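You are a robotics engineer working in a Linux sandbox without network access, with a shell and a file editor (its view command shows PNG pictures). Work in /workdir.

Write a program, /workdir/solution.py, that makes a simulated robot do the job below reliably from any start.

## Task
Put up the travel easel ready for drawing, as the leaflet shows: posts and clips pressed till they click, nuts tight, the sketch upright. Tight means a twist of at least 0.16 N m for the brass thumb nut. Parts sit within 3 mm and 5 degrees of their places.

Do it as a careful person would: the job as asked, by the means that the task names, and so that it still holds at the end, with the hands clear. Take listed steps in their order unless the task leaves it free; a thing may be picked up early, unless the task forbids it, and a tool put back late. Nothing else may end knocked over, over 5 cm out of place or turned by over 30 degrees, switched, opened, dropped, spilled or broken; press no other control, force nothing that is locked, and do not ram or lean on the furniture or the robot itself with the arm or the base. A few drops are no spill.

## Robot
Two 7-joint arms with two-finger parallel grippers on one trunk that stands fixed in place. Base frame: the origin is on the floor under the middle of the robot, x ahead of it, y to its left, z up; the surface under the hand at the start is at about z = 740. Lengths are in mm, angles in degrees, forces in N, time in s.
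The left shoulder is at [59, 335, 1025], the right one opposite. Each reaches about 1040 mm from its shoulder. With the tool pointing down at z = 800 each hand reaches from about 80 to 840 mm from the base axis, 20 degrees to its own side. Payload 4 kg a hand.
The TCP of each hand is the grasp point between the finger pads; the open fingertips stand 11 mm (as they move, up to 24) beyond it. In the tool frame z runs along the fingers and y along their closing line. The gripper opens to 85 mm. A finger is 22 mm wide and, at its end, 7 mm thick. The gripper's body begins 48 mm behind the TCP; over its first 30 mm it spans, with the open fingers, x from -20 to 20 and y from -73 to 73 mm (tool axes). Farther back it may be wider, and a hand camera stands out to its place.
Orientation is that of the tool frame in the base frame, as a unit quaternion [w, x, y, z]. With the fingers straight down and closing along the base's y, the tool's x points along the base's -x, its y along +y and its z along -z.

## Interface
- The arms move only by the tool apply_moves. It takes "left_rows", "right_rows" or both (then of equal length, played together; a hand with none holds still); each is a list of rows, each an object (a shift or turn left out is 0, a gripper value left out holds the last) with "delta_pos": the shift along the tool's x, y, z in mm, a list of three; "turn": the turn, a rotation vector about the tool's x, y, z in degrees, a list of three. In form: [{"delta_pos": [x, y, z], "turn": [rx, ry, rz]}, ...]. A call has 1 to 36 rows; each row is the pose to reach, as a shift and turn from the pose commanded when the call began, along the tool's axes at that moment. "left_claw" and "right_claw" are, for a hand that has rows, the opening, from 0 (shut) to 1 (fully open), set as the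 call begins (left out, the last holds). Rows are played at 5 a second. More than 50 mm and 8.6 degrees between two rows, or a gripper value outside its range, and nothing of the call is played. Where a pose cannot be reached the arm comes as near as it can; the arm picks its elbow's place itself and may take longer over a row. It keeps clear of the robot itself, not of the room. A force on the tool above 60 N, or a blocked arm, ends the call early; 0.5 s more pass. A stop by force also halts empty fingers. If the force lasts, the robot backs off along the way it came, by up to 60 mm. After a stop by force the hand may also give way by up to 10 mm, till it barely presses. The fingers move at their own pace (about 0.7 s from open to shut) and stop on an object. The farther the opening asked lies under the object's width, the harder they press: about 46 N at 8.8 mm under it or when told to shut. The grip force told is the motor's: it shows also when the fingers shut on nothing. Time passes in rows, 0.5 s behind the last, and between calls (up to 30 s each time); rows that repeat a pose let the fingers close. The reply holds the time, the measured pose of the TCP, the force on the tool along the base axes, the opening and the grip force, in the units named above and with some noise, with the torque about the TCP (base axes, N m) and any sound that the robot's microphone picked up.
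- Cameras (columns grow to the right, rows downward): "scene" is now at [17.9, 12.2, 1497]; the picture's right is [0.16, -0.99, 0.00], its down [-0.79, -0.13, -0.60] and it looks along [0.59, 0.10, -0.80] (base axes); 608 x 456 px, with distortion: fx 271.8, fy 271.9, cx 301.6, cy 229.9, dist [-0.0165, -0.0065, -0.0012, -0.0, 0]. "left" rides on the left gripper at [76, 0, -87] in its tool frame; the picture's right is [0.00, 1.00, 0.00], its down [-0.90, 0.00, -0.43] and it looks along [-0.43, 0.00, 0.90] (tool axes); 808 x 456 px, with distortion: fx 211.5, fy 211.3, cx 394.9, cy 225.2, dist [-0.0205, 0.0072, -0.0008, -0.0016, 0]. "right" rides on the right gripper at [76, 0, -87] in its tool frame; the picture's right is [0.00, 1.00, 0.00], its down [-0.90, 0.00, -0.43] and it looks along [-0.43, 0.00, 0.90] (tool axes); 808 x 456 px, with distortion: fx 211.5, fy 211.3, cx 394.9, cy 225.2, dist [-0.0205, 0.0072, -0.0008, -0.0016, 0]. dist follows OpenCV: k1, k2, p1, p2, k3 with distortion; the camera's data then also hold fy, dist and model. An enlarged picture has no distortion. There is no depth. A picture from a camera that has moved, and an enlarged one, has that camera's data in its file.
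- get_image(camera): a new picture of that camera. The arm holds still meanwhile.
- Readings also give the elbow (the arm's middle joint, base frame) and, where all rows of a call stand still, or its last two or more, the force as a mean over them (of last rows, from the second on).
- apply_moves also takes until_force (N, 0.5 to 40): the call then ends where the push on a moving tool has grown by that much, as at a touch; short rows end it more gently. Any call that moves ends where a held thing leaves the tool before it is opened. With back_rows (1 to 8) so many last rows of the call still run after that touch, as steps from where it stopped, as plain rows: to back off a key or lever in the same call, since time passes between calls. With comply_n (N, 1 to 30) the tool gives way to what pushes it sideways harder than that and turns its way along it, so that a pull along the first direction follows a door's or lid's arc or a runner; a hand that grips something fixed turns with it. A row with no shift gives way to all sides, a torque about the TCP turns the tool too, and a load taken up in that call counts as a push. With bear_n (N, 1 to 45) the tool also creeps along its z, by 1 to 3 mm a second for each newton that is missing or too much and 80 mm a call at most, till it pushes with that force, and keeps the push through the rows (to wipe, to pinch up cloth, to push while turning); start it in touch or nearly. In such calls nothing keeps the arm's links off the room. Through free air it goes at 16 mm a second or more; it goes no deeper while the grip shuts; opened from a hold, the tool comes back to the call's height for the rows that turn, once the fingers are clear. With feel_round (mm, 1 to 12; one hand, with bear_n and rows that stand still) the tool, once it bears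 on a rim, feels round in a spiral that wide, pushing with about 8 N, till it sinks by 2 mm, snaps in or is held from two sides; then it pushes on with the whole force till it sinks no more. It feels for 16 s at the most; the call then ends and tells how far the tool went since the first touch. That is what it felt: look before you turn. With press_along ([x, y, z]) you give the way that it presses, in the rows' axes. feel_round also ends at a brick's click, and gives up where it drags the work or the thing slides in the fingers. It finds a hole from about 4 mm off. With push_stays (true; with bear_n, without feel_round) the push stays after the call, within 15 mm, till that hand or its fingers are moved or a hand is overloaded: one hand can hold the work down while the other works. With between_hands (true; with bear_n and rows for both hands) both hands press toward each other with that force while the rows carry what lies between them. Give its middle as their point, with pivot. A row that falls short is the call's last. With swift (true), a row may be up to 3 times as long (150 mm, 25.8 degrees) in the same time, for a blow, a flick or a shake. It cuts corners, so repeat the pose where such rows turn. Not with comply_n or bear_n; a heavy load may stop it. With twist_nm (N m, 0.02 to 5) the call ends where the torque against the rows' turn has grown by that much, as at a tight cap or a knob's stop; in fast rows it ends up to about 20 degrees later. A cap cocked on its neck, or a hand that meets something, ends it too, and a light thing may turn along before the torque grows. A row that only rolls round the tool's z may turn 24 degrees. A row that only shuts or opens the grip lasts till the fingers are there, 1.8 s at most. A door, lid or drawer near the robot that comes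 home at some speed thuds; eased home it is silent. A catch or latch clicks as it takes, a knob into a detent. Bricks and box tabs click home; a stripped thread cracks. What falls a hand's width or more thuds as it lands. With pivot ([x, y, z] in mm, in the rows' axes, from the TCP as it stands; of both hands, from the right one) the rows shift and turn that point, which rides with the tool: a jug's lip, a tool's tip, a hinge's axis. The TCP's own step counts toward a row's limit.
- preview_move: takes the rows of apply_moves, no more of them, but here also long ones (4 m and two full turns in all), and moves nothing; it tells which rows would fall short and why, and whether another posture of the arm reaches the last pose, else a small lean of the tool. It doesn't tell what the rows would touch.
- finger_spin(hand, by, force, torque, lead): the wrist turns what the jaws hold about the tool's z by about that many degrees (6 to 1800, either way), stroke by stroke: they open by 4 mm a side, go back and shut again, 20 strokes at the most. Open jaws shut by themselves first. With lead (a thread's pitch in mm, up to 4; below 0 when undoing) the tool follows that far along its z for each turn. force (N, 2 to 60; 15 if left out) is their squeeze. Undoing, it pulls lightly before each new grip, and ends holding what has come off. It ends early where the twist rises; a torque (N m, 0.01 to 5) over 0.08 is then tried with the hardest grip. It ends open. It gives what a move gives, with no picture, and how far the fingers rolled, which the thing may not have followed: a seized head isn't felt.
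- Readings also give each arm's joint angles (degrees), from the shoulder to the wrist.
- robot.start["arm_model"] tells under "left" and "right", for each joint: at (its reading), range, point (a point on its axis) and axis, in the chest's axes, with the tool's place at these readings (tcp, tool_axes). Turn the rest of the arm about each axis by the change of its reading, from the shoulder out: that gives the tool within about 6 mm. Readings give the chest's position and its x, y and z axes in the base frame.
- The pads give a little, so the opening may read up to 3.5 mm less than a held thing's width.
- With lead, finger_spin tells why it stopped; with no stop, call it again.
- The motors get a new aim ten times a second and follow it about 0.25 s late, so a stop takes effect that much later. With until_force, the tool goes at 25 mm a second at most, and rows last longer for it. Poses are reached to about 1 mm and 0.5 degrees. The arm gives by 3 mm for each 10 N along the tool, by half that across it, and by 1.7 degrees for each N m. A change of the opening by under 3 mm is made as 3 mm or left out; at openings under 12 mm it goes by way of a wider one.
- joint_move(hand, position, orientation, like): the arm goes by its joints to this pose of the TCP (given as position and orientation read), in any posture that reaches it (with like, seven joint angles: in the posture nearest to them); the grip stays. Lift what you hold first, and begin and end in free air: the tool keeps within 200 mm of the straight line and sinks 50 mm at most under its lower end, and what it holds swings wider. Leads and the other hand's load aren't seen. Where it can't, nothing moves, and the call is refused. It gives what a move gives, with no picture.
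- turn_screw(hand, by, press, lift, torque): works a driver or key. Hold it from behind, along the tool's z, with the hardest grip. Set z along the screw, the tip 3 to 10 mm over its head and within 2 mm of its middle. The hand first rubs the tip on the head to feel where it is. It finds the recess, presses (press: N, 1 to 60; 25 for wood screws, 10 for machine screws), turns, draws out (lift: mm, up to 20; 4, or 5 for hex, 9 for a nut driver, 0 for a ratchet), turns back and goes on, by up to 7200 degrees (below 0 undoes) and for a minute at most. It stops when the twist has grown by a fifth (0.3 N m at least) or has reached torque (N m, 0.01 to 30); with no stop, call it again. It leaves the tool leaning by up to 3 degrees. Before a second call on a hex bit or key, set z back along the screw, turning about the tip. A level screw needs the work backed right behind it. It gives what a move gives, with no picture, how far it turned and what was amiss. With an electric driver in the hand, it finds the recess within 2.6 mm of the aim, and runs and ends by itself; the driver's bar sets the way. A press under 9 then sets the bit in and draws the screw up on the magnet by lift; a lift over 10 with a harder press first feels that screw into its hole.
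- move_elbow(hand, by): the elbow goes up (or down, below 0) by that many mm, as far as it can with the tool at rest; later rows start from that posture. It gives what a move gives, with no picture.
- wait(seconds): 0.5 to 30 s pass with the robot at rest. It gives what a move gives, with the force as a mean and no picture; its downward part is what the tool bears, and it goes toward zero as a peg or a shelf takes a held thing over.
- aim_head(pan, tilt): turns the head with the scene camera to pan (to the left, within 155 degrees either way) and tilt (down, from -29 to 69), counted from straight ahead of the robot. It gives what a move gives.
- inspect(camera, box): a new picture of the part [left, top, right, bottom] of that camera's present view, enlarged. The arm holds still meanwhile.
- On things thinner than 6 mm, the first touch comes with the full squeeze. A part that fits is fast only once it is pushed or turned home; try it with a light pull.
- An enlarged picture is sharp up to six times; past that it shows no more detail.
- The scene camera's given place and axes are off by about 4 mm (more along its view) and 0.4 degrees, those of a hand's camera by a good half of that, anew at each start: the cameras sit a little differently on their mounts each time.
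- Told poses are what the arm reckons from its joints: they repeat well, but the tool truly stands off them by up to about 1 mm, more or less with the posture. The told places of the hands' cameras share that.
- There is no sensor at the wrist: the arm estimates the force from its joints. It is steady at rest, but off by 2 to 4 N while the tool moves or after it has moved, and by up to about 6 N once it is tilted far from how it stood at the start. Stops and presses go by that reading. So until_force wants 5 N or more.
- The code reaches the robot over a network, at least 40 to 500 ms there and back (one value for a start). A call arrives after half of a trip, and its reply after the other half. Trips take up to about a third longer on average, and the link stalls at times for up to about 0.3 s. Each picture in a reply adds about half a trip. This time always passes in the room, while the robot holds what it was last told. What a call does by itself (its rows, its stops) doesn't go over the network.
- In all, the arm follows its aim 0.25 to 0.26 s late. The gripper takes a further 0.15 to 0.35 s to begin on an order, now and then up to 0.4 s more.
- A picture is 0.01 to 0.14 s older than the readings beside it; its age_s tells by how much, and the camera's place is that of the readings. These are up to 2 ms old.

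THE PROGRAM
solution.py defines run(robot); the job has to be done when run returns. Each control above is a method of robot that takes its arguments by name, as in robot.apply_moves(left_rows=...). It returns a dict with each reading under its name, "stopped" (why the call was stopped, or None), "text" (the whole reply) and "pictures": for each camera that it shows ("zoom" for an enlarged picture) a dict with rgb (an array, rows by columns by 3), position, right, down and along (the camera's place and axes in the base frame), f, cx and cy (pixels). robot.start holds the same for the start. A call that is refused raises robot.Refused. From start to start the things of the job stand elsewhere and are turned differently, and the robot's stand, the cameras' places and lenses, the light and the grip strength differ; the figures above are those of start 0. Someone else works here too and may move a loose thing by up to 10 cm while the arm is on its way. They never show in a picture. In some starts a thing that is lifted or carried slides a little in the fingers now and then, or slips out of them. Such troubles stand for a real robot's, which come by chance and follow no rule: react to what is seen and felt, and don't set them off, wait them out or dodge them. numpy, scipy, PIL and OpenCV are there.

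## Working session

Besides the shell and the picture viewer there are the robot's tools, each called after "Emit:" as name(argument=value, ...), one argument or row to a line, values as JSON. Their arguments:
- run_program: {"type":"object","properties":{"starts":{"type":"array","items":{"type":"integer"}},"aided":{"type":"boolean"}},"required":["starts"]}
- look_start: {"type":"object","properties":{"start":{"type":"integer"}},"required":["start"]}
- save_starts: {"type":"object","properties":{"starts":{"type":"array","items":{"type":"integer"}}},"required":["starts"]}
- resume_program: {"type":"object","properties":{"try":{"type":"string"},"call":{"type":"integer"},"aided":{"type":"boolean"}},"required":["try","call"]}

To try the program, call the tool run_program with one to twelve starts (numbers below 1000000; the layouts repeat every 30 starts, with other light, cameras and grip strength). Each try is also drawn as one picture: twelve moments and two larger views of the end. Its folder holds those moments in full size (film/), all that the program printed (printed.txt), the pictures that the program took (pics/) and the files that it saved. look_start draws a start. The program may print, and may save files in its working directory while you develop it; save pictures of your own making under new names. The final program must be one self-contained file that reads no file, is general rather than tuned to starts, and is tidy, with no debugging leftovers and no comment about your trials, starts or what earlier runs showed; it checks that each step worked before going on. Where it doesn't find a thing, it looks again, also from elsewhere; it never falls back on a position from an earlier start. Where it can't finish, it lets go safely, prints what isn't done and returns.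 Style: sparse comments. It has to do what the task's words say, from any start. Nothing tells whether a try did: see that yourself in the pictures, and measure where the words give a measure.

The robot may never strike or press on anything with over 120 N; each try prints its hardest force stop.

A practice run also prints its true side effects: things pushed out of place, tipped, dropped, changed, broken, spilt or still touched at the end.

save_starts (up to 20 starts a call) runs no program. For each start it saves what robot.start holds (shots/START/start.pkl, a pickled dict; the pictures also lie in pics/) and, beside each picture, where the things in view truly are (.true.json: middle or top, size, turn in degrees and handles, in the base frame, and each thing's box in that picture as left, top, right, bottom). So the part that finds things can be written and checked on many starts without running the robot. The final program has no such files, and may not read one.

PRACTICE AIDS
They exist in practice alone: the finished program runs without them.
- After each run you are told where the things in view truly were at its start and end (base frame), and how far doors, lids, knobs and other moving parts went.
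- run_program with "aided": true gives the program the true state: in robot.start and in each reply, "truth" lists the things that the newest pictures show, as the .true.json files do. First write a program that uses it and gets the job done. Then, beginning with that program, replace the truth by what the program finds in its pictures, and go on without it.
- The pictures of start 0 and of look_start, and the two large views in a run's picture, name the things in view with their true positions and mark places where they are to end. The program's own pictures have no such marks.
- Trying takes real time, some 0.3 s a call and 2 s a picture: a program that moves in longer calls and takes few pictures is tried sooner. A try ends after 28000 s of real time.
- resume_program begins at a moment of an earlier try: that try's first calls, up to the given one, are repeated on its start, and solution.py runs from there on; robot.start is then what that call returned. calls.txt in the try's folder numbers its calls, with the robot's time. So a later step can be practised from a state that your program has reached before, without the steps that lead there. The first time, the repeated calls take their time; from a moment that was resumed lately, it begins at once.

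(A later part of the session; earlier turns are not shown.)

```bash
cd /workdir/dev; cat a_geom.py b_models.py
```

```text
"""Puts up the travel easel as its leaflet shows.

Every part is known as a small solid model. A part is found by its colour and outline, and its
pose is then fitted to the edges in enlarged hand-camera pictures: before it is gripped, in the
hand next to its seat, and once more after it was let go. Lengths are in mm, angles in degrees.
"""
import functools
import itertools

import cv2
import numpy as np
from scipy.spatial import ConvexHull, cKDTree
from scipy.spatial.transform import Rotation

X, Y, Z = np.eye(3)
TABLE = 740.0


class Trouble(Exception):
    """A step did not work and may be tried again."""


# ---------------------------------------------------------------- poses (4 x 4 matrices)

def unit(v):
    v = np.asarray(v, float)
    return v / (np.linalg.norm(v, axis=-1, keepdims=True) + 1e-12)


def pose(place=(0, 0, 0), rotvec=(0, 0, 0)):
    T = np.eye(4)
    T[:3, :3] = Rotation.from_rotvec(rotvec, degrees=True).as_matrix()
    T[:3, 3] = place
    return T


def shift(x=0.0, y=0.0, z=0.0):
    T = np.eye(4)
    T[:3, 3] = x, y, z
    return T


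def turn(axis, angle):
    return pose(rotvec=np.multiply(axis, angle))


def frame(place, y, z):
    T = shift(*place)
    T[:3, 2] = unit(z)
    T[:3, 0] = unit(np.cross(y, z))
    T[:3, 1] = np.cross(T[:3, 2], T[:3, 0])
    return T


def inv(T):
    return np.linalg.inv(T)


def carry(T, points):
    return np.asarray(points, float) @ T[:3, :3].T + T[:3, 3]


def moved(T, by):
    return shift(*by) @ T


def rotvec(T):
    return Rotation.from_matrix(T[:3, :3]).as_rotvec(degrees=True)


def apart(A, B):
    """Distance and angle between two poses."""
    return np.linalg.norm(A[:3, 3] - B[:3, 3]), np.linalg.norm(rotvec(inv(A) @ B))


def angle(a, b):
    return np.degrees(np.arccos(np.clip(np.sum(unit(a) * unit(b), -1), -1, 1)))


def heading(v):
    return np.degrees(np.arctan2(v[1], v[0]))


def swing(a, b):
    """The shortest turn from direction a to direction b, as a rotation vector."""
    return unit(np.cross(a, b)) * angle(a, b)


def blend(A, B, step, turn_step=8.0, laps=0):
    """Poses from A (left out) to B; laps adds whole turns about the z axis."""
    tip = swing(A[:3, 2], B[:3, 2])
    roll = rotvec(inv(pose(rotvec=tip) @ A) @ B)[2] + 360 * laps
    way = B[:3, 3] - A[:3, 3]
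    n = int(max(np.linalg.norm(way) / step, np.hypot(np.linalg.norm(tip), roll) / turn_step)) + 1
    poses = []
    for t in np.arange(1, n + 1) / n:
        T = pose(rotvec=tip * t) @ A @ turn(Z, roll * t)
        T[:3, 3] = A[:3, 3] + way * t
        poses.append(T)
    return poses


# ---------------------------------------------------------------- solid models

def box(x, y, z):
    return np.array(list(itertools.product(x, y, z)), float)


def square(half, z):
    return box((-half, half), (-half, half), (z,))


def oblong(x, y, z):
    return np.array([[x[0], y[0], z], [x[1], y[0], z], [x[1], y[1], z], [x[0], y[1], z]], float)


def circle(radius, z, at=(0, 0), n=20):
    a = np.arange(n) * 2 * np.pi / n
    return np.c_[at[0] + radius * np.cos(a), at[1] + radius * np.sin(a), np.full(n, z)]


def lathe(*rings, at=(0, 0), n=20):
    return np.vstack([circle(radius, z, at, n) for radius, z in rings])


def prism(outline, x):
    """An outline in y and z, drawn out along x."""
    return np.array([(u, y, z) for u in x for y, z in outline], float)


class Shape:
    """Convex solids, each with a tint, and the rims of holes (outline, outward normal) in them."""

    def __init__(self, solids, rims=(), step=1.2):
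        self.solids = [np.asarray(corners, float) for corners, _ in solids]
        self.tints = [tint for _, tint in solids]
        self.corners = np.vstack(self.solids)
        self.middle = (self.corners.min(0) + self.corners.max(0)) / 2
        self.radius = np.linalg.norm(self.corners - self.middle, axis=1).max()
        self.hulls = [ConvexHull(corners) for corners in self.solids]
        self.faces = [h.equations[np.unique(h.equations.round(3) + 0.0, axis=0, return_index=True)[1]]
                      for h in self.hulls]
        self.planes = np.vstack(self.faces)
        self.first = np.cumsum([0] + [len(f) for f in self.faces[:-1]])
        self.rims, self.step = rims, step

    @staticmethod
    def union(members):
        solids = [(carry(T, corners), tint) for shape, T in members
                  for corners, tint in zip(shape.solids, shape.tints)]
        rims = [(carry(T, outline), T[:3, :3] @ normal) for shape, T in members for outline, normal in shape.rims]
        return Shape(solids, rims, 1.5)

    def depth(self, points):
        """How far outside the shape the points lie, at least; below 0 they are inside."""
        d = points @ self.planes[:, :3].T + self.planes[:, 3]
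        return np.maximum.reduceat(d, self.first, axis=1).min(1)

    def hides(self, eye, points, swell=-0.15):
        a = points @ self.planes[:, :3].T + self.planes[:, 3] - swell
        b = self.planes[:, :3] @ eye + self.planes[:, 3] - swell
        t = a / np.where(a == b, 1e-9, a - b)
        enter = np.where(a > 0, np.where(b < 0, t, 9), 0)
        leave = np.where(b > 0, np.where(a < 0, t, -9), 1)
        return (np.maximum.reduceat(enter, self.first, axis=1)
                < np.minimum.reduceat(leave, self.first, axis=1)).any(1)

    def edges(self):
        """Rows of point, direction, the normals of the two faces, and the solid (-1: a rim)."""
        lines = []
        for k, hull in enumerate(self.hulls):
            normals = hull.equations[:, :3]
            for i, neighbours in enumerate(hull.neighbors):
                for c, j in enumerate(neighbours):
                    if j > i and normals[i] @ normals[j] < 0.9999:
                        a, b = hull.points[np.delete(hull.simplices[i], c)]
                        lines.append((a, b, normals[i], normals[j], k))
        for outline, normal in self.rims:
            for a, b in zip(outline, np.roll(outline, 1, 0)):
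                lines.append((a, b, normal, unit(outline.mean(0) - (a + b) / 2), -1))
        rows = []
        for a, b, n1, n2, k in lines:
            n = max(1, round(np.linalg.norm(b - a) / self.step))
            rows += [[*(a + (b - a) * t), *unit(b - a), *n1, *n2, k] for t in (np.arange(n) + 0.5) / n]
        rows = np.array(rows)
        across = unit(rows[:, 6:9] - rows[:, 9:12]) * 0.5
        buried = np.minimum(self.depth(rows[:, :3] + across), self.depth(rows[:, :3] - across)) < -0.02
        return rows[~buried | (rows[:, 12] < 0)]

    @functools.cache
    def skin(self, spacing):
        """Rows of point, normal and solid, spread over the outer surface."""
        rows = []
        for k, hull in enumerate(self.hulls):
            for triangle, plane in zip(hull.points[hull.simplices], hull.equations):
                apex = np.argmin(np.linalg.norm(np.roll(triangle, 1, 0) - np.roll(triangle, 2, 0), axis=1))
                a, b, c = np.roll(triangle, -apex, 0)
                for t in np.linspace(0, 1, int(np.linalg.norm(b - a) / spacing * 1.5) + 2):
                    line = np.linspace(a + t * (b - a), a + t * (c - a),
                                       int(t * np.linalg.norm(c - b) / spacing * 1.5) + 2)
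                    rows.append(np.c_[line, np.tile([*plane[:3], k], (len(line), 1))])
        rows = np.vstack(rows)
        rows = rows[self.depth(rows[:, :3] + 0.1 * rows[:, 3:6]) > 0]
        cell = np.c_[np.round(rows[:, :3] / spacing), np.round(rows[:, 3:6])] + 0.0
        return rows[np.unique(cell, axis=0, return_index=True)[1]]

    def rests(self):
        """The poses in which the shape can lie on a level top, with its middle over the origin."""
        centre = np.average([(s.min(0) + s.max(0)) / 2 for s in self.solids], 0,
                            [h.volume for h in self.hulls])
        hull, rests = ConvexHull(self.corners), []
        for plane in hull.equations:
            if any(angle(-T[2, :3], plane[:3]) < 20 for T in rests):
                continue
            T = pose(rotvec=swing(plane[:3], -Z) if plane[2] < 0.9999 else 180 * X)
            points = carry(T, self.corners)
            foot = points[points[:, 2] < points[:, 2].min() + 0.05, :2]
            rim = ConvexHull(foot, qhull_options='QJ').equations
            weight = carry(T, centre)
            if -(rim[:, :2] @ weight[:2] + rim[:, 2]).max() > 0.03 * (weight[2] - points[:, 2].min()):
                rests.append(moved(T, -np.r_[carry(T, self.middle)[:2], points[:, 2].min()]))
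        return rests


# ---------------------------------------------------------------- the parts
# The easel's frame lies on the table between the four sockets: x to the right, y to the back.

SLOPE = 25.0
DECK = 22.0
POST_X, POST_Y = 115.0, 68.0
SHORT_RISE = 30.0
TALL_RISE = SHORT_RISE + 2 * POST_Y * np.tan(np.radians(SLOPE))
COLLAR = 30.0
RAMP = shift(z=DECK + (SHORT_RISE + TALL_RISE) / 2) @ turn(X, SLOPE)
STUD_Y, ARM_THICK, LEDGE_THICK = -67.3, 15.0, 18.0
FACE = RAMP @ shift(0, STUD_Y + 20, ARM_THICK)
NOTCH_X, NOTCH_Y = 65.0, 150.0


def post_shape(rise, collar):
    top = shift(z=rise) @ turn(X, SLOPE)
    lean = np.tan(np.radians(SLOPE))
    neck = [(x, y, rise + y * lean - 2.4) for x in (-10, 10) for y in (-10, 10)]
    crown = carry(top, box((-8.5, 8.5), (-9.5, 9.5), (0,)))
    solids = [(np.vstack([square(10, 0), neck, crown]), 'wood'),
              (np.vstack([square(7, 0), square(7, -13.4), square(5, -16.1)]), 'wood'),
              (carry(top, lathe((4.04, 0), (4.04, 8.5), (2.3, 10.2), n=16)), 'pale')]
    if collar:
        solids.append((box((-13, 13), (-10, 10), (0, COLLAR)), 'wood'))
    return Shape(solids, step=0.8)


def base_shape():
    solids = [(box((x - 13, x + 13), (-90, 90), (3, DECK)), 'wood') for x in (-POST_X, POST_X)]
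    solids += [(box((-102, 102), (y - 8.8, y + 8.8), (7, 17)), 'wood') for y in (-72, 72)]
    solids.append((box((128, 200), (-90, 16), (3, DECK)), 'wood'))
    rims = [oblong((x - 7.3, x + 7.3), (y - 7.3, y + 7.3), DECK)
            for x in (-POST_X, POST_X) for y in (-POST_Y, POST_Y)]
    rims += [oblong((169.4, 184.6), (-35.6, 5.6), DECK), circle(15.3, DECK, (177, -66))]
    return Shape(solids, [(rim, Z) for rim in rims], step=1.5)


def rail_shape():
    rims = [(oblong((x - 10.7, x + 10.7), (-10.7, 10.7), z), side * Z)
            for x in (-POST_X, POST_X) for z, side in ((0, -1), (12, 1))]
    return Shape([(box((-133, 133), (-17, 17), (0, 12)), 'wood')], rims)


def arm_shape():
    solids = [(box((-10, 10), (-91, 97), (0, ARM_THICK)), 'wood'),
              (lathe((3, ARM_THICK), (3, 43.2), (2.3, 44), at=(0, STUD_Y), n=12), 'brass')]
    return Shape(solids, [(circle(4.6, 0, (0, y)), -Z) for y in (-75, 75)])


def ledge_shape():
    solids = [(box((-140, 140), (-22, 20), (0, LEDGE_THICK)), 'wood'),
              (box((-98, 98), (-22, -18), (LEDGE_THICK, 25)), 'wood')]
    return Shape(solids, [(circle(3.8, z, (x, 0)), side * Z)
                          for x in (-POST_X, POST_X) for z, side in ((0, -1), (LEDGE_THICK, 1))])


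def board_shape():
    solids = [(box((-140, 140), (0, NOTCH_Y), (0, 6)), 'pale')]
    for low, high in (((-140, -85.5), (-140, -89)), ((-44.5, 44.5), (-41, 41)), ((85.5, 140), (89, 140))):
        solids.append((np.vstack([box(low, (NOTCH_Y,), (0, 6)), box(high, (157,), (0, 6))]), 'pale'))
    solids += [(box((x - 5, x + 5), (27, 116), (-8, 0)), 'wood') for x in (-98.5, 98.5)]
    return Shape(solids, step=2.0)


def clip_shape():
    solids = [(box((-20, 20), (0, 1.6), (-9.5, 9.5)), 'black')]
    for side in (-1, 1):
        wall = [(0, 7.9), (0, 9.5), (-19.2, 7.9), (-19.2, 9.5)]
        flare = [(-19.2, 7.9), (-19.2, 9.5), (-24.8, 10.5), (-24.8, 12.1)]
        solids += [(prism(np.multiply(part, (1, side)), (-20, 20)), 'black') for part in (wall, flare)]
    return Shape(solids, step=0.8)


def pencil_shape():
    along = turn(Y, 90) @ turn(Z, 30)
    return Shape([(carry(along, lathe((4, -86), (4, 68), n=6)), 'green'),
                  (carry(along, lathe((3.5, 68), (1, 82), n=12)), 'pale'),
                  (carry(along, lathe((1, 82), (0.3, 86), n=6)), None)])


def holder_shape():
    rims = [(oblong((x - 7.6, x + 7.6), (-7.6, 7.6), 20), Z) for x in (-72, -24, 24, 72)]
    return Shape([(box((-96, 96), (-22, 22), (0, 20)), 'pale')], rims, step=1.5)


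SHAPES = {
    'base': base_shape(),
    'tall post': post_shape(TALL_RISE, True),
    'short post': post_shape(SHORT_RISE, False),
    'rail': rail_shape(),
    'arm': arm_shape(),
    'ledge': ledge_shape(),
    'nut': Shape([(lathe((11.2, 3), (11.8, 3.6), (11.8, 12.4), (11.2, 13)), 'brass'),
                  (lathe((7, 0), (7, 3)), 'brass')],
                 [(circle(3.3, 0), -Z), (circle(3.3, 13), Z)], step=0.8),
    'board': board_shape(),
    'pad': Shape([(box((-105, 105), (0, 148), (0, 9)), 'white')], step=2.0),
    'clip': clip_shape(),
    'bottle': Shape([(lathe((13, 0), (14.5, 2), (14.5, 27)), None),
                     (lathe((14.5, 27), (14.5, 38), (12, 43), (8, 45.7)), 'black'),
                     (lathe((10.1, 45.7), (10.1, 58), (5, 60)), 'white'),
                     (lathe((5, 60), (3, 72), n=12), 'white')], step=1.0),
    'eraser': Shape([(box((-7, 7), (-20, 20), (0, 26)), 'blue')], step=0.8),
    'pencil': pencil_shape(),
    'holder': holder_shape(),
    'cradle': Shape([(box((x - 5, x + 5), (-15, 15), (0, 17)), 'pale') for x in (-45, 45)]
                    + [(box((-40, 40), (-15, 15), (0, 3)), 'pale')]),
    'rack': Shape([(box((-75, 75), (-76, 16), (0, 6)), None)]
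                  + [(box((-75, 75), (y - 3, y + 3), (6, 28)), 'pale') for y in (-65, 5)], step=3),
    'leaflet': Shape([(carry(turn(X, 60), box((-210, 210), (0, 300), (0, 3))), 'white')], step=4),
}
UPRIGHT = turn(X, 90)
RIDERS = {
    'rack': [('board', shift(z=6) @ UPRIGHT), ('pad', shift(0, -51, 6) @ UPRIGHT)],
    'holder': [('tall post', shift(x, 0, 20)) for x in (-24, 24)],
    'cradle': [('pencil', shift(4, 0, 15.7))],
}


MOUNT = frame((75.6, 0, -86), (-0.9027, 0, -0.4303), (-0.4303, 0, 0.9027))


def fingertip(width):
    """How far the fingertips stand beyond the TCP at this opening."""
    return np.sqrt(57.13 ** 2 - (min(width, 85) / 2 - 4.93) ** 2) - 32.4


def open_pads():
    """The edges of the open finger pads that the hand's camera sees free of the linkage."""
    tip = fingertip(85)
    arc = [(6 + 5 * np.cos(a), tip - 5 + 5 * np.sin(a)) for a in np.radians([0, 22.5, 45, 67.5, 90])]
    outline = [(x * side, z) for x, z in [(11, tip - 30), *arc] for side in (-1, 1)]
    pads = Shape([([(x, side * y, z) for x, z in outline for y in (42.7, 49.3)], 'black')
                  for side in (-1, 1)], step=0.5)
    x, _, z = pads.edges[:, :3].T
    pads.edges = pads.edges[(z > tip - 9) | (x < -10.9) & (z > tip - 29)]
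    return pads


@functools.cache
def gripper(width):
    """The gripper at an opening, with the camera and the wrist, in the tool's frame."""
    tip, gap = fingertip(width), width / 2
    arc = [(6 + 5 * np.cos(a), tip - 5 + 5 * np.sin(a)) for a in np.radians([0, 45, 90])]
    pad = [(x * side, y, z) for x, z in [(11, tip - 38), *arc] for side in (-1, 1) for y in (gap, gap + 6.6)]
    finger = prism([(gap + 6, tip - 5), (gap + 10, tip - 10), (gap + 15, tip - 32), (gap + 6, tip - 38)], (-8, 8))
    knuckle = prism([(gap + 6, tip - 38), (gap + 15, tip - 30), (gap + 30, tip - 47), (gap + 31, tip - 55),
                     (62 + width / 14, -66 - width / 4), (30, -95)], (-14, 14))
    link = prism([(gap + 3, tip - 42), (gap + 13, tip - 42), (20, -80), (6, -72)], (-20, 20))
    solids = [np.multiply(part, (1, side, 1)) for part in (pad, finger, knuckle, link) for side in (-1, 1)]
    solids += [np.vstack([box((-22, 22), (-38, 38), (-62,)), lathe((45, -100), (47, -360), n=8)]),
               box((-60, -30), (-22, 22), (-128, -82)), box((40, 95), (-17, 17), (-118, -80)),
               box((0, 84), (-47, 47), (-165, -130))]
    return Shape([(solid, 'black') for solid in solids])


# ---------------------------------------------------------------- how the parts are held

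def yaws(count):
    return [turn(Z, 360 * k / count) for k in range(count)]


class Grips:
    """Tool poses in a part's frame, each with the width between the pads and a cost."""

    def __init__(self, points, spans, bites, leans=60, toward=-Z):
        """spans: closing line and width; bites: how far the fingertips go past the point."""
        rows = []
        for point, (line, width), lean, bite, side in itertools.product(
                points, spans, range(-leans, leans + 1, 15), bites, (1, -1)):
            z = carry(turn(line, lean), toward)
            rows.append((frame(point + z * (bite - fingertip(width)), side * line, z), width, abs(lean),
                         0.15 * (bites[0] - bite) + 0.02 * np.linalg.norm(np.subtract(point, points[0]))))
        self.poses, self.widths, self.leans, self.costs = map(np.array, zip(*rows))


def round_spans(width):
    return [(T[:3, 0], width) for T in yaws(12)[:6]]


GRIPS = {
    'tall post': Grips([(0, 0, 64)], [(X, 20), (Y, 20)], (11, 6, 3), 135),
    'short post': Grips([(0, 0, 15)], [(X, 20), (Y, 20)], (9, 6, 3), 135),
    'rail': Grips([(x, 0, 6) for x in (0, -30, 30)], [(Y, 34)], (4.3, 2.6, 0.5), 45),
    'arm': Grips([(0, y, 7.5) for y in (0, -25, 25)], [(X, 20)], (5.5, 4, 2, 0), 45),
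    'ledge': Grips([(x, -1, 9) for x in (0, -30, 30)], [(Y, 42)], (7, 5, 3), 45),
    'nut': Grips([(0, 0, 8)], round_spans(23.6), (5.5, 2.5, 0.5), 45),
    'board': Grips([(0, 135, 3)], [(Z, 6)], (4,), 45, -Y),
    'pad': Grips([(0, 126, 4.5)], [(Z, 9)], (4,), 45, -Y),
    'clip': Grips([(0, -5, 0)], [(X, 40)], (7, 3, 0), 120, -Y),
    'eraser': Grips([(0, 0, 21)], [(X, 14), (Y, 40)], (5, 3, 0), 45),
    'bottle': Grips([(0, 0, 32)], round_spans(29), (7, 3), 60),
    'pencil': Grips([(x, 0, 0) for x in (0, -20, 20)], [(Y, 7)], (3, 1), 30),
}
# Turns that leave a part as it is, and turns that leave it much alike from afar.
SAME = {'rail': yaws(2), 'nut': yaws(12), 'bottle': yaws(12), 'eraser': yaws(2), 'clip': [np.eye(4), turn(Y, 180)]}
ALIKE = {'tall post': yaws(4), 'short post': yaws(4) + [turn(X, 180) @ T for T in yaws(4)],
         'arm': yaws(2), 'ledge': yaws(2), 'pencil': yaws(2), 'cradle': yaws(2)}
```

```bash
cd /workdir/dev; cat c_vision.py d_search.py e_robot.py
```

```text
# ---------------------------------------------------------------- seeing

def ramp(x, low, high):
    return np.clip((x - low) / (high - low), 0, 1)


class View:
    """An enlarged picture, with its camera's pose and the colour of the table top in it."""

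    def __init__(self, picture, place, grey):
        self.place, self.f = place, picture['f']
        self.centre = np.array([picture['cx'], picture['cy']])
        self.size = np.array(picture['rgb'].shape[1::-1])
        self.image = cv2.GaussianBlur(picture['rgb'].astype(np.float32), (0, 0), 0.8) / np.float32(grey)
        self.blockers = []

    def project(self, points):
        c = (points - self.place[:3, 3]) @ self.place[:3, :3]
        depth = np.maximum(c[..., 2], 1)
        return self.centre + self.f * c[..., :2] / depth[..., None], depth

    def inside(self, uv, rim=3):
        return ((uv > rim) & (uv < self.size - 1 - rim)).all(-1)

    def rays(self, uv):
        return np.c_[(uv - self.centre) / self.f, np.ones(len(uv))] @ self.place[:3, :3].T

    @staticmethod
    def read(image, uv):
        flat = np.float32(uv).reshape(-1, 2)
        grid = np.resize(flat, (len(flat) // 1000 + 1, 1000, 2))
        values = cv2.remap(image, grid, None, cv2.INTER_LINEAR, borderMode=cv2.BORDER_REPLICATE)
        return values.reshape(-1, *image.shape[2:])[:len(flat)].reshape(*uv.shape[:-1], *image.shape[2:])

    def tints(self):
        """For each tint, how much every pixel looks like it."""
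        r, g, b = np.moveaxis(np.log(self.image + 0.04), 2, 0)
        red, yellow = r - g, g - b
        light = self.image.mean(2)
        warm = ramp(red + yellow, 0.12, 0.26) * ramp(light, 0.1, 0.2)
        ruddy = red - 0.68 * yellow
        plain = ramp(np.abs(red) + np.abs(yellow), 0.3, 0.18)
        return {
            'wood': warm * ramp(ruddy, -0.05, 0.02),
            'pale': warm * ramp(ruddy, 0.08, 0.01) * ramp(yellow, 0.95, 0.7),
            'brass': ramp(yellow - 1.3 * np.abs(red), 0.2, 0.4) * ramp(yellow, 0.45, 0.65),
            'blue': ramp(-red - yellow, 0.25, 0.45) * ramp(-yellow, 0.05, 0.15),
            'green': ramp(-red, 0.15, 0.3) * ramp(yellow, -0.05, 0.05),
            'black': ramp(self.image.max(2), 0.55, 0.42),
            'white': plain * ramp(light, 0.6, 1.5),
            'clutter': 1 - plain * ramp(light, 0.3, 0.42) * ramp(light, 1.5, 1.3),
        }

    def seen(self, points, things):
        """Which points lie in the picture and behind none of the things (shape, pose, swell)."""
        free = self.inside(self.project(points)[0])
        eye = self.place[:3, 3]
        rays = unit(points - eye)
        for shape, T, swell in [*things, *self.blockers]:
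            to = carry(T, shape.middle) - eye
            near = free & (to @ to - (rays @ to) ** 2 < (shape.radius + 5) ** 2)
            if near.any():
                back = inv(T)
                free[near] = ~shape.hides(carry(back, eye), carry(back, points[near]), swell)
        return free


def camera_pose(picture):
    return frame(picture['position'], picture['down'], picture['along'])


def table_grey(picture):
    """The commonest colour on the table top."""
    view = View(picture, camera_pose(picture), (1, 1, 1))
    uv = view.project(box(range(320, 800, 16), range(-450, 500, 16), (TABLE,)))[0]
    colours = view.read(view.image, uv[view.inside(uv)]) + 1
    logs = np.log(colours)
    traits = np.c_[np.diff(logs) / 0.05, logs[:, 1] / 0.2]
    likeness = np.exp(-((traits[:, None] - traits) ** 2).sum(2))
    alike = colours[likeness[likeness.sum(1).argmax()] > 0.1]
    return alike.mean(0) * np.percentile(alike[:, 1], 70) / alike[:, 1].mean()


def stitch(pictures):
    """One picture from enlarged ones that a camera took from the same place."""
    f = pictures[0]['f']
    spans = np.array([[(np.array(corner) - (p['cx'], p['cy'])) * f / p['f']
                       for corner in ((0, 0), p['rgb'].shape[1::-1])] for p in pictures])
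    low, high = spans.min((0, 1)), spans.max((0, 1))
    rgb = np.zeros((*(high - low).astype(int)[::-1], 3), np.uint8)
    for p, span in zip(pictures, spans):
        cv2.warpAffine(p['rgb'], np.c_[np.eye(2) * f / p['f'], span[0] - low], rgb.shape[1::-1], rgb,
                       borderMode=cv2.BORDER_TRANSPARENT)
    return dict(pictures[0], rgb=rgb, cx=-low[0], cy=-low[1])


def visible_edges(view, shape, T, others):
    """Edge points that the view shows: rows of shape.edges, and which of them are outline."""
    rows = shape.edges
    to_eye = unit(carry(inv(T), view.place[:3, 3]) - rows[:, :3])
    first, second = (to_eye * rows[:, 6:9]).sum(1), (to_eye * rows[:, 9:12]).sum(1)
    rim = rows[:, 12] < 0
    outline = ~rim & (first * second < 0)
    crease = ~rim & (np.minimum(first, second) > 0.12) & ((rows[:, 6:9] * rows[:, 9:12]).sum(1) < 0.5)
    keep = np.flatnonzero(outline | crease | rim & (first > 0.15))
    keep = keep[view.inside(view.project(carry(T, rows[keep, :3]))[0])]
    keep = keep[::len(keep) // 700 + 1]
    keep = keep[view.seen(carry(T, rows[keep, :3]), [(shape, T, -0.15), *others])]
    inward = np.where((first < second)[:, None], -rows[:, 6:9], -rows[:, 9:12])
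    return rows[keep], outline[keep], inward[keep]


def find_edges(view, shape, T, others, reach):
    """Looks across each visible edge for its trace in the picture, up to reach mm away.

    Gives the points, the planes through the camera in which they are seen, and their weights.
    """
    rows, outline, inward = visible_edges(view, shape, T, others)
    if len(rows) < 4:
        return np.zeros((0, 3)), np.zeros((0, 4)), np.zeros(0), np.zeros(0)
    points = carry(T, rows[:, :3])
    uv, depth = view.project(points)
    along = unit(view.project(points + rows[:, 3:6] @ T[:3, :3].T)[0] - uv)
    across = along[:, ::-1] * [1, -1]
    across[((view.project(points + inward @ T[:3, :3].T)[0] - uv) * across).sum(1) > 0] *= -1
    span = np.clip(reach * view.f / depth, 2.5, 45)
    k = np.arange(-int(span.max()) - 3, int(span.max()) + 4)
    line = uv[:, None] + k[:, None] * across[:, None]
    colour = sum(view.read(view.image, line + side * along[:, None]) for side in (-1.5, 0, 1.5)) / 3
    change = np.gradient(colour, axis=1)
    light = change.mean(2, keepdims=True)
    contrast = np.sqrt(light[..., 0] ** 2 + 2.5 * ((change - light) ** 2).sum(2))
    strength = contrast / (colour.mean(2) + 0.35)
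    own = np.zeros_like(contrast)
    for solid in np.unique(rows[outline, 12]).astype(int):
        if shape.tints[solid]:
            mine = outline & (rows[:, 12] == solid)
            own[mine] = view.read(view.tints[shape.tints[solid]], line[mine])
    leaving = np.clip(np.roll(own, 3, 1) - np.roll(own, -3, 1), 0, 1)
    peak = (contrast >= np.roll(contrast, 1, 1)) & (contrast > np.roll(contrast, -1, 1))
    peak &= (strength > 0.012) & (np.abs(k) <= span[:, None])
    merit = peak * np.sqrt(np.minimum(strength, 0.08)) * (1 + 2.5 * leaving) * np.exp(-(k / span[:, None]) ** 2)
    n, best = np.arange(len(rows)), merit.argmax(1).clip(1, len(k) - 2)
    before, at, after = (contrast[n, best + d] for d in (-1, 0, 1))
    offset = k[best] + np.clip(0.5 * (before - after) / np.minimum(before - 2 * at + after, -1e-9), -0.5, 0.5)
    trace = uv + offset[:, None] * across
    normal = unit(np.cross(view.rays(trace), view.rays(trace + along)))
    weight = (merit.max(1) > 0) * np.where(outline | (rows[:, 12] < 0), 1.0, 0.35)
    return rows[:, :3], np.c_[normal, -normal @ view.place[:3, 3]], weight, depth / view.f


class Fit:
    """A pose fitted to edges: support is the share of them that was found where it should be."""

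    def __init__(self, shape, T, views, others=(), give=(5, 5, 5, 5, 5, 5), axes=None, reach=3.0):
        """give: how far the pose may shift along and turn about the axes (a pose; else the room's)."""
        axes = shift(*carry(T, shape.middle)) if axes is None else axes
        others = [(s, at, 0.6) for s, at in others]
        start, change = T, np.zeros(6)
        self.support = 0.0
        for search in (reach, reach * 0.7, reach * 0.4, min(reach * 0.3, 1.0), 0.6):
            found = [find_edges(view, shape, T, others, search) for view in views]
            points, planes, weight, pixel = (np.concatenate(column) for column in zip(*found))
            if np.count_nonzero(weight) < 8:
                break
            normals = planes[:, :3] @ axes[:3, :3]
            for _ in range(5):
                placed = carry(T, points)
                miss = (placed * planes[:, :3]).sum(1) + planes[:, 3]
                scale = np.hypot(search * 0.3, pixel * 0.7)
                trust = weight / (1 + (miss / scale) ** 2) ** 2 / (0.25 ** 2 + pixel ** 2)
                J = np.c_[normals, np.radians(np.cross(carry(inv(axes), placed), normals))]
                prior = np.diag(1 / np.square(give))
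                change -= np.linalg.solve(J.T * trust @ J + prior, J.T @ (trust * miss) + prior @ change)
                T = axes @ pose(change[:3], change[3:]) @ inv(axes) @ start
            close = (weight > 0) & (np.abs(miss) < np.hypot(0.3, pixel))
            counts = np.where(weight == 0.35, 0.35, 1)
            facing = counts[:, None] * (planes[:, :3] @ T[:3, :3]) ** 4
            weakest = ((close @ facing + 1) / (facing.sum(0) + 1)).min()
            self.support = 0.6 * (close @ counts) / counts.sum() + 0.4 * weakest
        self.pose, self.change = T, change
        self.tint = tint_match(shape, T, views, others)
        self.score = self.support * self.tint


def tint_match(shape, T, views, others):
    """The share of the shape's visible surface that has its tint."""
    rows, hits = shape.skin(max(2.0, round(shape.radius / 25))), []
    points = carry(T, rows[:, :3])
    for view in views:
        facing = np.flatnonzero((unit(view.place[:3, 3] - points) * (rows[:, 3:6] @ T[:3, :3].T)).sum(1) > 0.3)
        facing = facing[::len(facing) // 400 + 1]
        facing = facing[view.seen(points[facing], [(shape, T, -0.15), *others])]
        for solid in np.unique(rows[facing, 6]).astype(int):
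            if shape.tints[solid]:
                uv = view.project(points[facing[rows[facing, 6] == solid]])[0]
                hits.append(view.read(view.tints[shape.tints[solid]], uv))
    return float(np.concatenate(hits).mean()) if hits else 0.0


def paint(canvas, outlines, value=1):
    for points in outlines:
        hull = cv2.convexHull(np.float32(np.clip(points, -1e4, 1e4)))
        cv2.fillConvexPoly(canvas, np.int32(hull * 8), value, shift=3)


def unexplained(view, things):
    """The view's tints, less what the known things (shape, pose) cover."""
    known = np.zeros(view.image.shape[:2], np.uint8)
    for shape, T, *_ in [*things, *view.blockers]:
        for solid in shape.solids:
            uv, depth = view.project(carry(T, solid))
            if depth.min() > 5:
                paint(known, [uv])
    known = cv2.dilate(known, np.ones((3, 3)))
    return {name: tint * (1 - known) for name, tint in view.tints.items()}


class Search:
    """Slides and turns the outline of a shape, lying as in rest, over the tints of a view."""

    def __init__(self, view, tints, shape, rest):
        self.view, self.tints, self.shape, self.rest = view, tints, shape, rest
        self.names = sorted(set(shape.tints) - {None})
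        self.foreign = 'white' if self.names == ['white'] else 'clutter'
        corners = carry(rest, shape.corners)
        self.height, self.width = np.ptp(corners[:, 2]), np.hypot(*corners[:, :2].T).max()
        self.level = TABLE + corners[:, 2].min() + self.height / 2

    def stencil(self, T, origin, pixel, half):
        """Weights on the level through origin: for each tint inside the outline, for clutter round it."""
        eye = self.view.place[:3, 3]
        rays = [carry(T, solid) - eye for solid in self.shape.solids]
        labels = np.zeros((2 * half + 1, 2 * half + 1), np.uint8)
        for k in np.argsort([-np.linalg.norm(r.sum(0)) / len(r) for r in rays]):
            shadow = eye + rays[k] * (origin[2] - eye[2]) / rays[k][:, 2:] - origin
            tint = self.shape.tints[k]
            paint(labels, [shadow[:, :2] / pixel + half], self.names.index(tint) + 1 if tint else 9)
        layers = [np.float32(labels == k + 1) for k in range(len(self.names))]
        area = max(sum(layer.sum() for layer in layers), 1)
        ring = np.float32(cv2.dilate(labels, np.ones((5, 5))) > 0) - (labels > 0)
        return [layer / area for layer in layers] + [ring * -0.7 / max(ring.sum(), 1)]

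    def scan(self, x, y, cell, pixel, yaws):
        """The peaks (score, x, y, yaw) within cell pixels of a spot."""
        origin, eye = np.array([x, y, self.level]), self.view.place[:3, 3]
        slant = min(np.hypot(*(origin - eye)[:2]) / (eye[2] - self.level), 2)
        half = int((self.width * 1.15 + self.height * slant / 1.6) / pixel) + 3
        steps = np.arange(-cell - half, cell + half + 1) * pixel
        uv = np.float32(self.view.project(origin + np.dstack(np.meshgrid(steps, steps, 0)))[0])
        maps = [cv2.remap(self.tints[name], uv, None, cv2.INTER_LINEAR) for name in self.names + [self.foreign]]
        best, best_yaw = np.zeros((2, 2 * cell + 1, 2 * cell + 1))
        for yaw in yaws:
            weights = self.stencil(pose((x, y, TABLE), Z * yaw) @ self.rest, origin, pixel, half)
            if any(w.sum() > 0.15 and m.sum() < 0.25 * np.count_nonzero(w) for m, w in zip(maps, weights)):
                break
            score = sum(cv2.matchTemplate(m, w, cv2.TM_CCORR) for m, w in zip(maps, weights))
            best_yaw[score > best] = yaw
            best = np.maximum(best, score)
        return [(best[r, c], x + (c - cell) * pixel, y + (r - cell) * pixel, best_yaw[r, c])
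                for r, c in np.argwhere((best > 0.1) & (best == cv2.dilate(best, np.ones((7, 7)))))]

    def best(self, area, headings=(0, 360), count=4):
        """The likeliest poses, with their scores, in an area given by its x and y limits."""
        pixel = np.clip(self.shape.radius / 20, 2.2, 10)
        cell = int(np.clip(9000 / self.height, 16 * pixel + 70, 300) / pixel / 2)
        yaw_step = 120 * pixel / self.width
        yaws = np.arange(*headings, yaw_step)
        spots = itertools.product(*(np.arange(low, high, 2 * cell * pixel) + cell * pixel for low, high in area))
        peaks = sorted((peak for x, y in spots for peak in self.scan(x, y, cell, pixel, yaws)), reverse=True)
        found = []
        for _, x, y, yaw in peaks[:count + 2]:
            finer = self.scan(x, y, 9, pixel / 2.5, yaw + np.linspace(-1, 1, 9) * yaw_step)
            found += sorted(finer)[-1:]
        return [(score, pose((x, y, TABLE), Z * yaw) @ self.rest) for score, x, y, yaw in sorted(found)[::-1][:count]]


# ---------------------------------------------------------------- the arms

UPPER_ARM, FOREARM, WRIST = 420.8, 314.3, 309.5
DOWN = turn(Y, 180)


class Rig:
    """The robot's calls and its latest readings."""

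    def __init__(self, robot):
        self.robot, self.last = robot, robot.start
        self.lenses = robot.start['pictures']
        self.greys = {name: table_grey(picture) for name, picture in self.lenses.items()}

    def call(self, method, **arguments):
        try:
            reply = getattr(self.robot, method)(**arguments)
        except self.robot.Refused as refusal:
            raise Trouble(f'{method} was refused: {refusal}')
        if 'left_position' in reply:
            self.last = reply
        return reply

    def enlarge(self, camera, middle, zoom):
        size = np.array(self.lenses[camera]['rgb'].shape[1::-1])
        half = size / 2 / np.clip(zoom, 1.01, 6)
        middle = np.clip(middle, half, size - half)
        corners = np.r_[middle - half, middle + half].round().astype(int)
        return self.call('inspect', camera=camera, box=corners.tolist())['pictures']['zoom']


class Hand:
    def __init__(self, rig, name):
        self.rig, self.name = rig, name
        self.side = 1 if name == 'left' else -1
        self.shoulder = np.add(rig.last['chest position'], (59, 335.3 * self.side, 0))
        self.home = pose((210, 600 * self.side, 1050), Z * (180 + 20 * self.side)) @ DOWN
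        self.mount = MOUNT
        self.thing = self.held = None

    def reading(self, name):
        return self.rig.last[f'{self.name}_{name}']

    @property
    def pose(self):
        w, x, y, z = self.reading('orientation')
        return pose(self.reading('position'), Rotation.from_quat([x, y, z, w]).as_rotvec(degrees=True))

    @property
    def width(self):
        return self.reading('width')

    def posture(self, T):
        """Stretch of the arm, bend of the wrist and roll of the last joint at tool poses."""
        z = T[..., :3, 2]
        line = T[..., :3, 3] - WRIST * z - self.shoulder
        stretch, way = np.linalg.norm(line, axis=-1, keepdims=True), unit(line)
        along = (UPPER_ARM ** 2 - FOREARM ** 2 + stretch ** 2) / (2 * stretch)
        elbow = way * along + unit(Z - way * way[..., 2:]) * np.sqrt(np.maximum(UPPER_ARM ** 2 - along ** 2, 0))
        axis = np.cross(line - elbow, z)
        roll = np.degrees(np.arctan2((axis * T[..., :3, 0]).sum(-1), -(axis * T[..., :3, 1]).sum(-1)))
        return stretch[..., 0], angle(line - elbow, z), -roll * self.side

    def strain(self, T):
        """A cost that grows toward the arm's limits and is infinite beyond them."""
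        stretch, bend, roll = self.posture(T)
        wrist = T[..., :3, 3] - WRIST * T[..., :3, 2]
        trunk = np.hypot(np.maximum(wrist[..., 0], 0), np.maximum(np.abs(wrist[..., 1]) - 330, 0))
        shares = np.array([ramp(stretch, 680, 727), ramp(stretch, 380, 290), ramp(trunk, 250, 150),
                           ramp(bend, 95, 112), 0.7 * ramp(bend, 25, 5), ramp(np.abs(roll), 125, 168)])
        return np.where(shares.max(0) < 1, 2 * (shares ** 2).sum(0), np.inf)

    def within_reach(self, T):
        """The pose, drawn level toward the shoulder as far as the arm's length demands."""
        line = T[:3, 3] - WRIST * T[:3, 2] - self.shoulder
        out = np.hypot(*line[:2])
        allowed = np.clip(out, *np.sqrt(np.maximum(np.square([290, 727]) - line[2] ** 2, 0)))
        return moved(T, np.r_[line[:2], 0] * (allowed / out - 1))

    def rows(self, poses):
        rows, back, last = [], inv(self.pose), np.zeros(3)
        for T in poses:
            short = rotvec(back @ T)
            last = min(short, short - 360 * unit(short), key=lambda way: np.linalg.norm(way - last))
            rows.append({'delta_pos': (back @ T)[:3, 3].tolist(), 'turn': last.tolist()})
        return rows

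    def reaches(self, poses):
        rows = self.rows(poses[::-(len(poses) // 36 + 1)][::-1])
        return 'short' not in self.rig.call('preview_move', **{f'{self.name}_rows': rows})['text']

    def move(self, poses, width=None, **how):
        """One call through the poses."""
        if width is not None:
            how[f'{self.name}_claw'] = float(np.clip(width / 85, 0, 1))
        return self.rig.call('apply_moves', **{f'{self.name}_rows': self.rows(poses)}, **how)

    def follow(self, poses, width=None):
        """Goes through the poses in free air."""
        for start in range(0, len(poses), 20):
            part = poses[start:start + 20]
            stopped = self.move(part + part[-1:], width)['stopped']
            distance, twist = apart(self.pose, part[-1])
            if stopped or distance > 8 or twist > 4:
                raise Trouble(f'the {self.name} hand stopped short: {stopped}')

    def line(self, T, width=None, step=30):
        self.follow(blend(self.pose, T, step), width)

    def feel(self, T, force, slow=0):
        """Goes straight to T, slowly at both ends, or till it meets this force; gives what is left."""
        start = self.pose
        length = np.linalg.norm(T[:3, 3] - start[:3, 3])
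        marks = [0]
        while marks[-1] < length:
            gentle = marks[-1] < slow or marks[-1] > length - 10
            marks.append(min(marks[-1] + (1.5 if gentle else max(4, length / 18)), length))
        poses = []
        for mark in marks[1:] + marks[-1:]:
            poses.append(start @ pose(rotvec=rotvec(inv(start) @ T) * min(mark / 8, mark / length + 0.5, 1)))
            poses[-1][:3, 3] += (T[:3, 3] - start[:3, 3]) * mark / length
        self.move(poses, until_force=force)
        return (T[:3, 3] - self.pose[:3, 3]) @ unit(T[:3, 3] - start[:3, 3])

    def jaws(self, width):
        return self.move([self.pose], width)

    def look(self, points):
        """An enlarged picture of the points."""
        place, lens = self.pose @ self.mount, self.rig.lenses[self.name]
        size = np.array(lens['rgb'].shape[1::-1])
        seen = carry(inv(place), points)
        uv = np.clip(lens['f'] * seen[:, :2] / np.maximum(seen[:, 2:], 1) + (lens['cx'], lens['cy']), 0, size)
        picture = self.rig.enlarge(self.name, (uv.min(0) + uv.max(0)) / 2, (size / (np.ptp(uv, axis=0) + 16)).min())
        view = View(picture, place, self.rig.greys[self.name])
        view.blockers = [(gripper(round(self.width)), self.pose, 1.5)]
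        return view

    def calibrate(self):
        """Finds how the camera sits on the hand from the open fingers in its picture."""
        pads = open_pads()
        view = self.look(carry(self.pose, np.vstack([pads.corners, pads.corners + 15 * Z])))
        view.place, view.blockers, T = MOUNT, [], np.eye(4)
        for reach in (7, 1.5):
            fit = Fit(pads, T, [view], give=(4, 4, 4, 0.25, 0.25, 0.25), axes=MOUNT, reach=reach)
            T = fit.pose
        self.mount = inv(T) @ MOUNT
        return fit.support > 0.7
```

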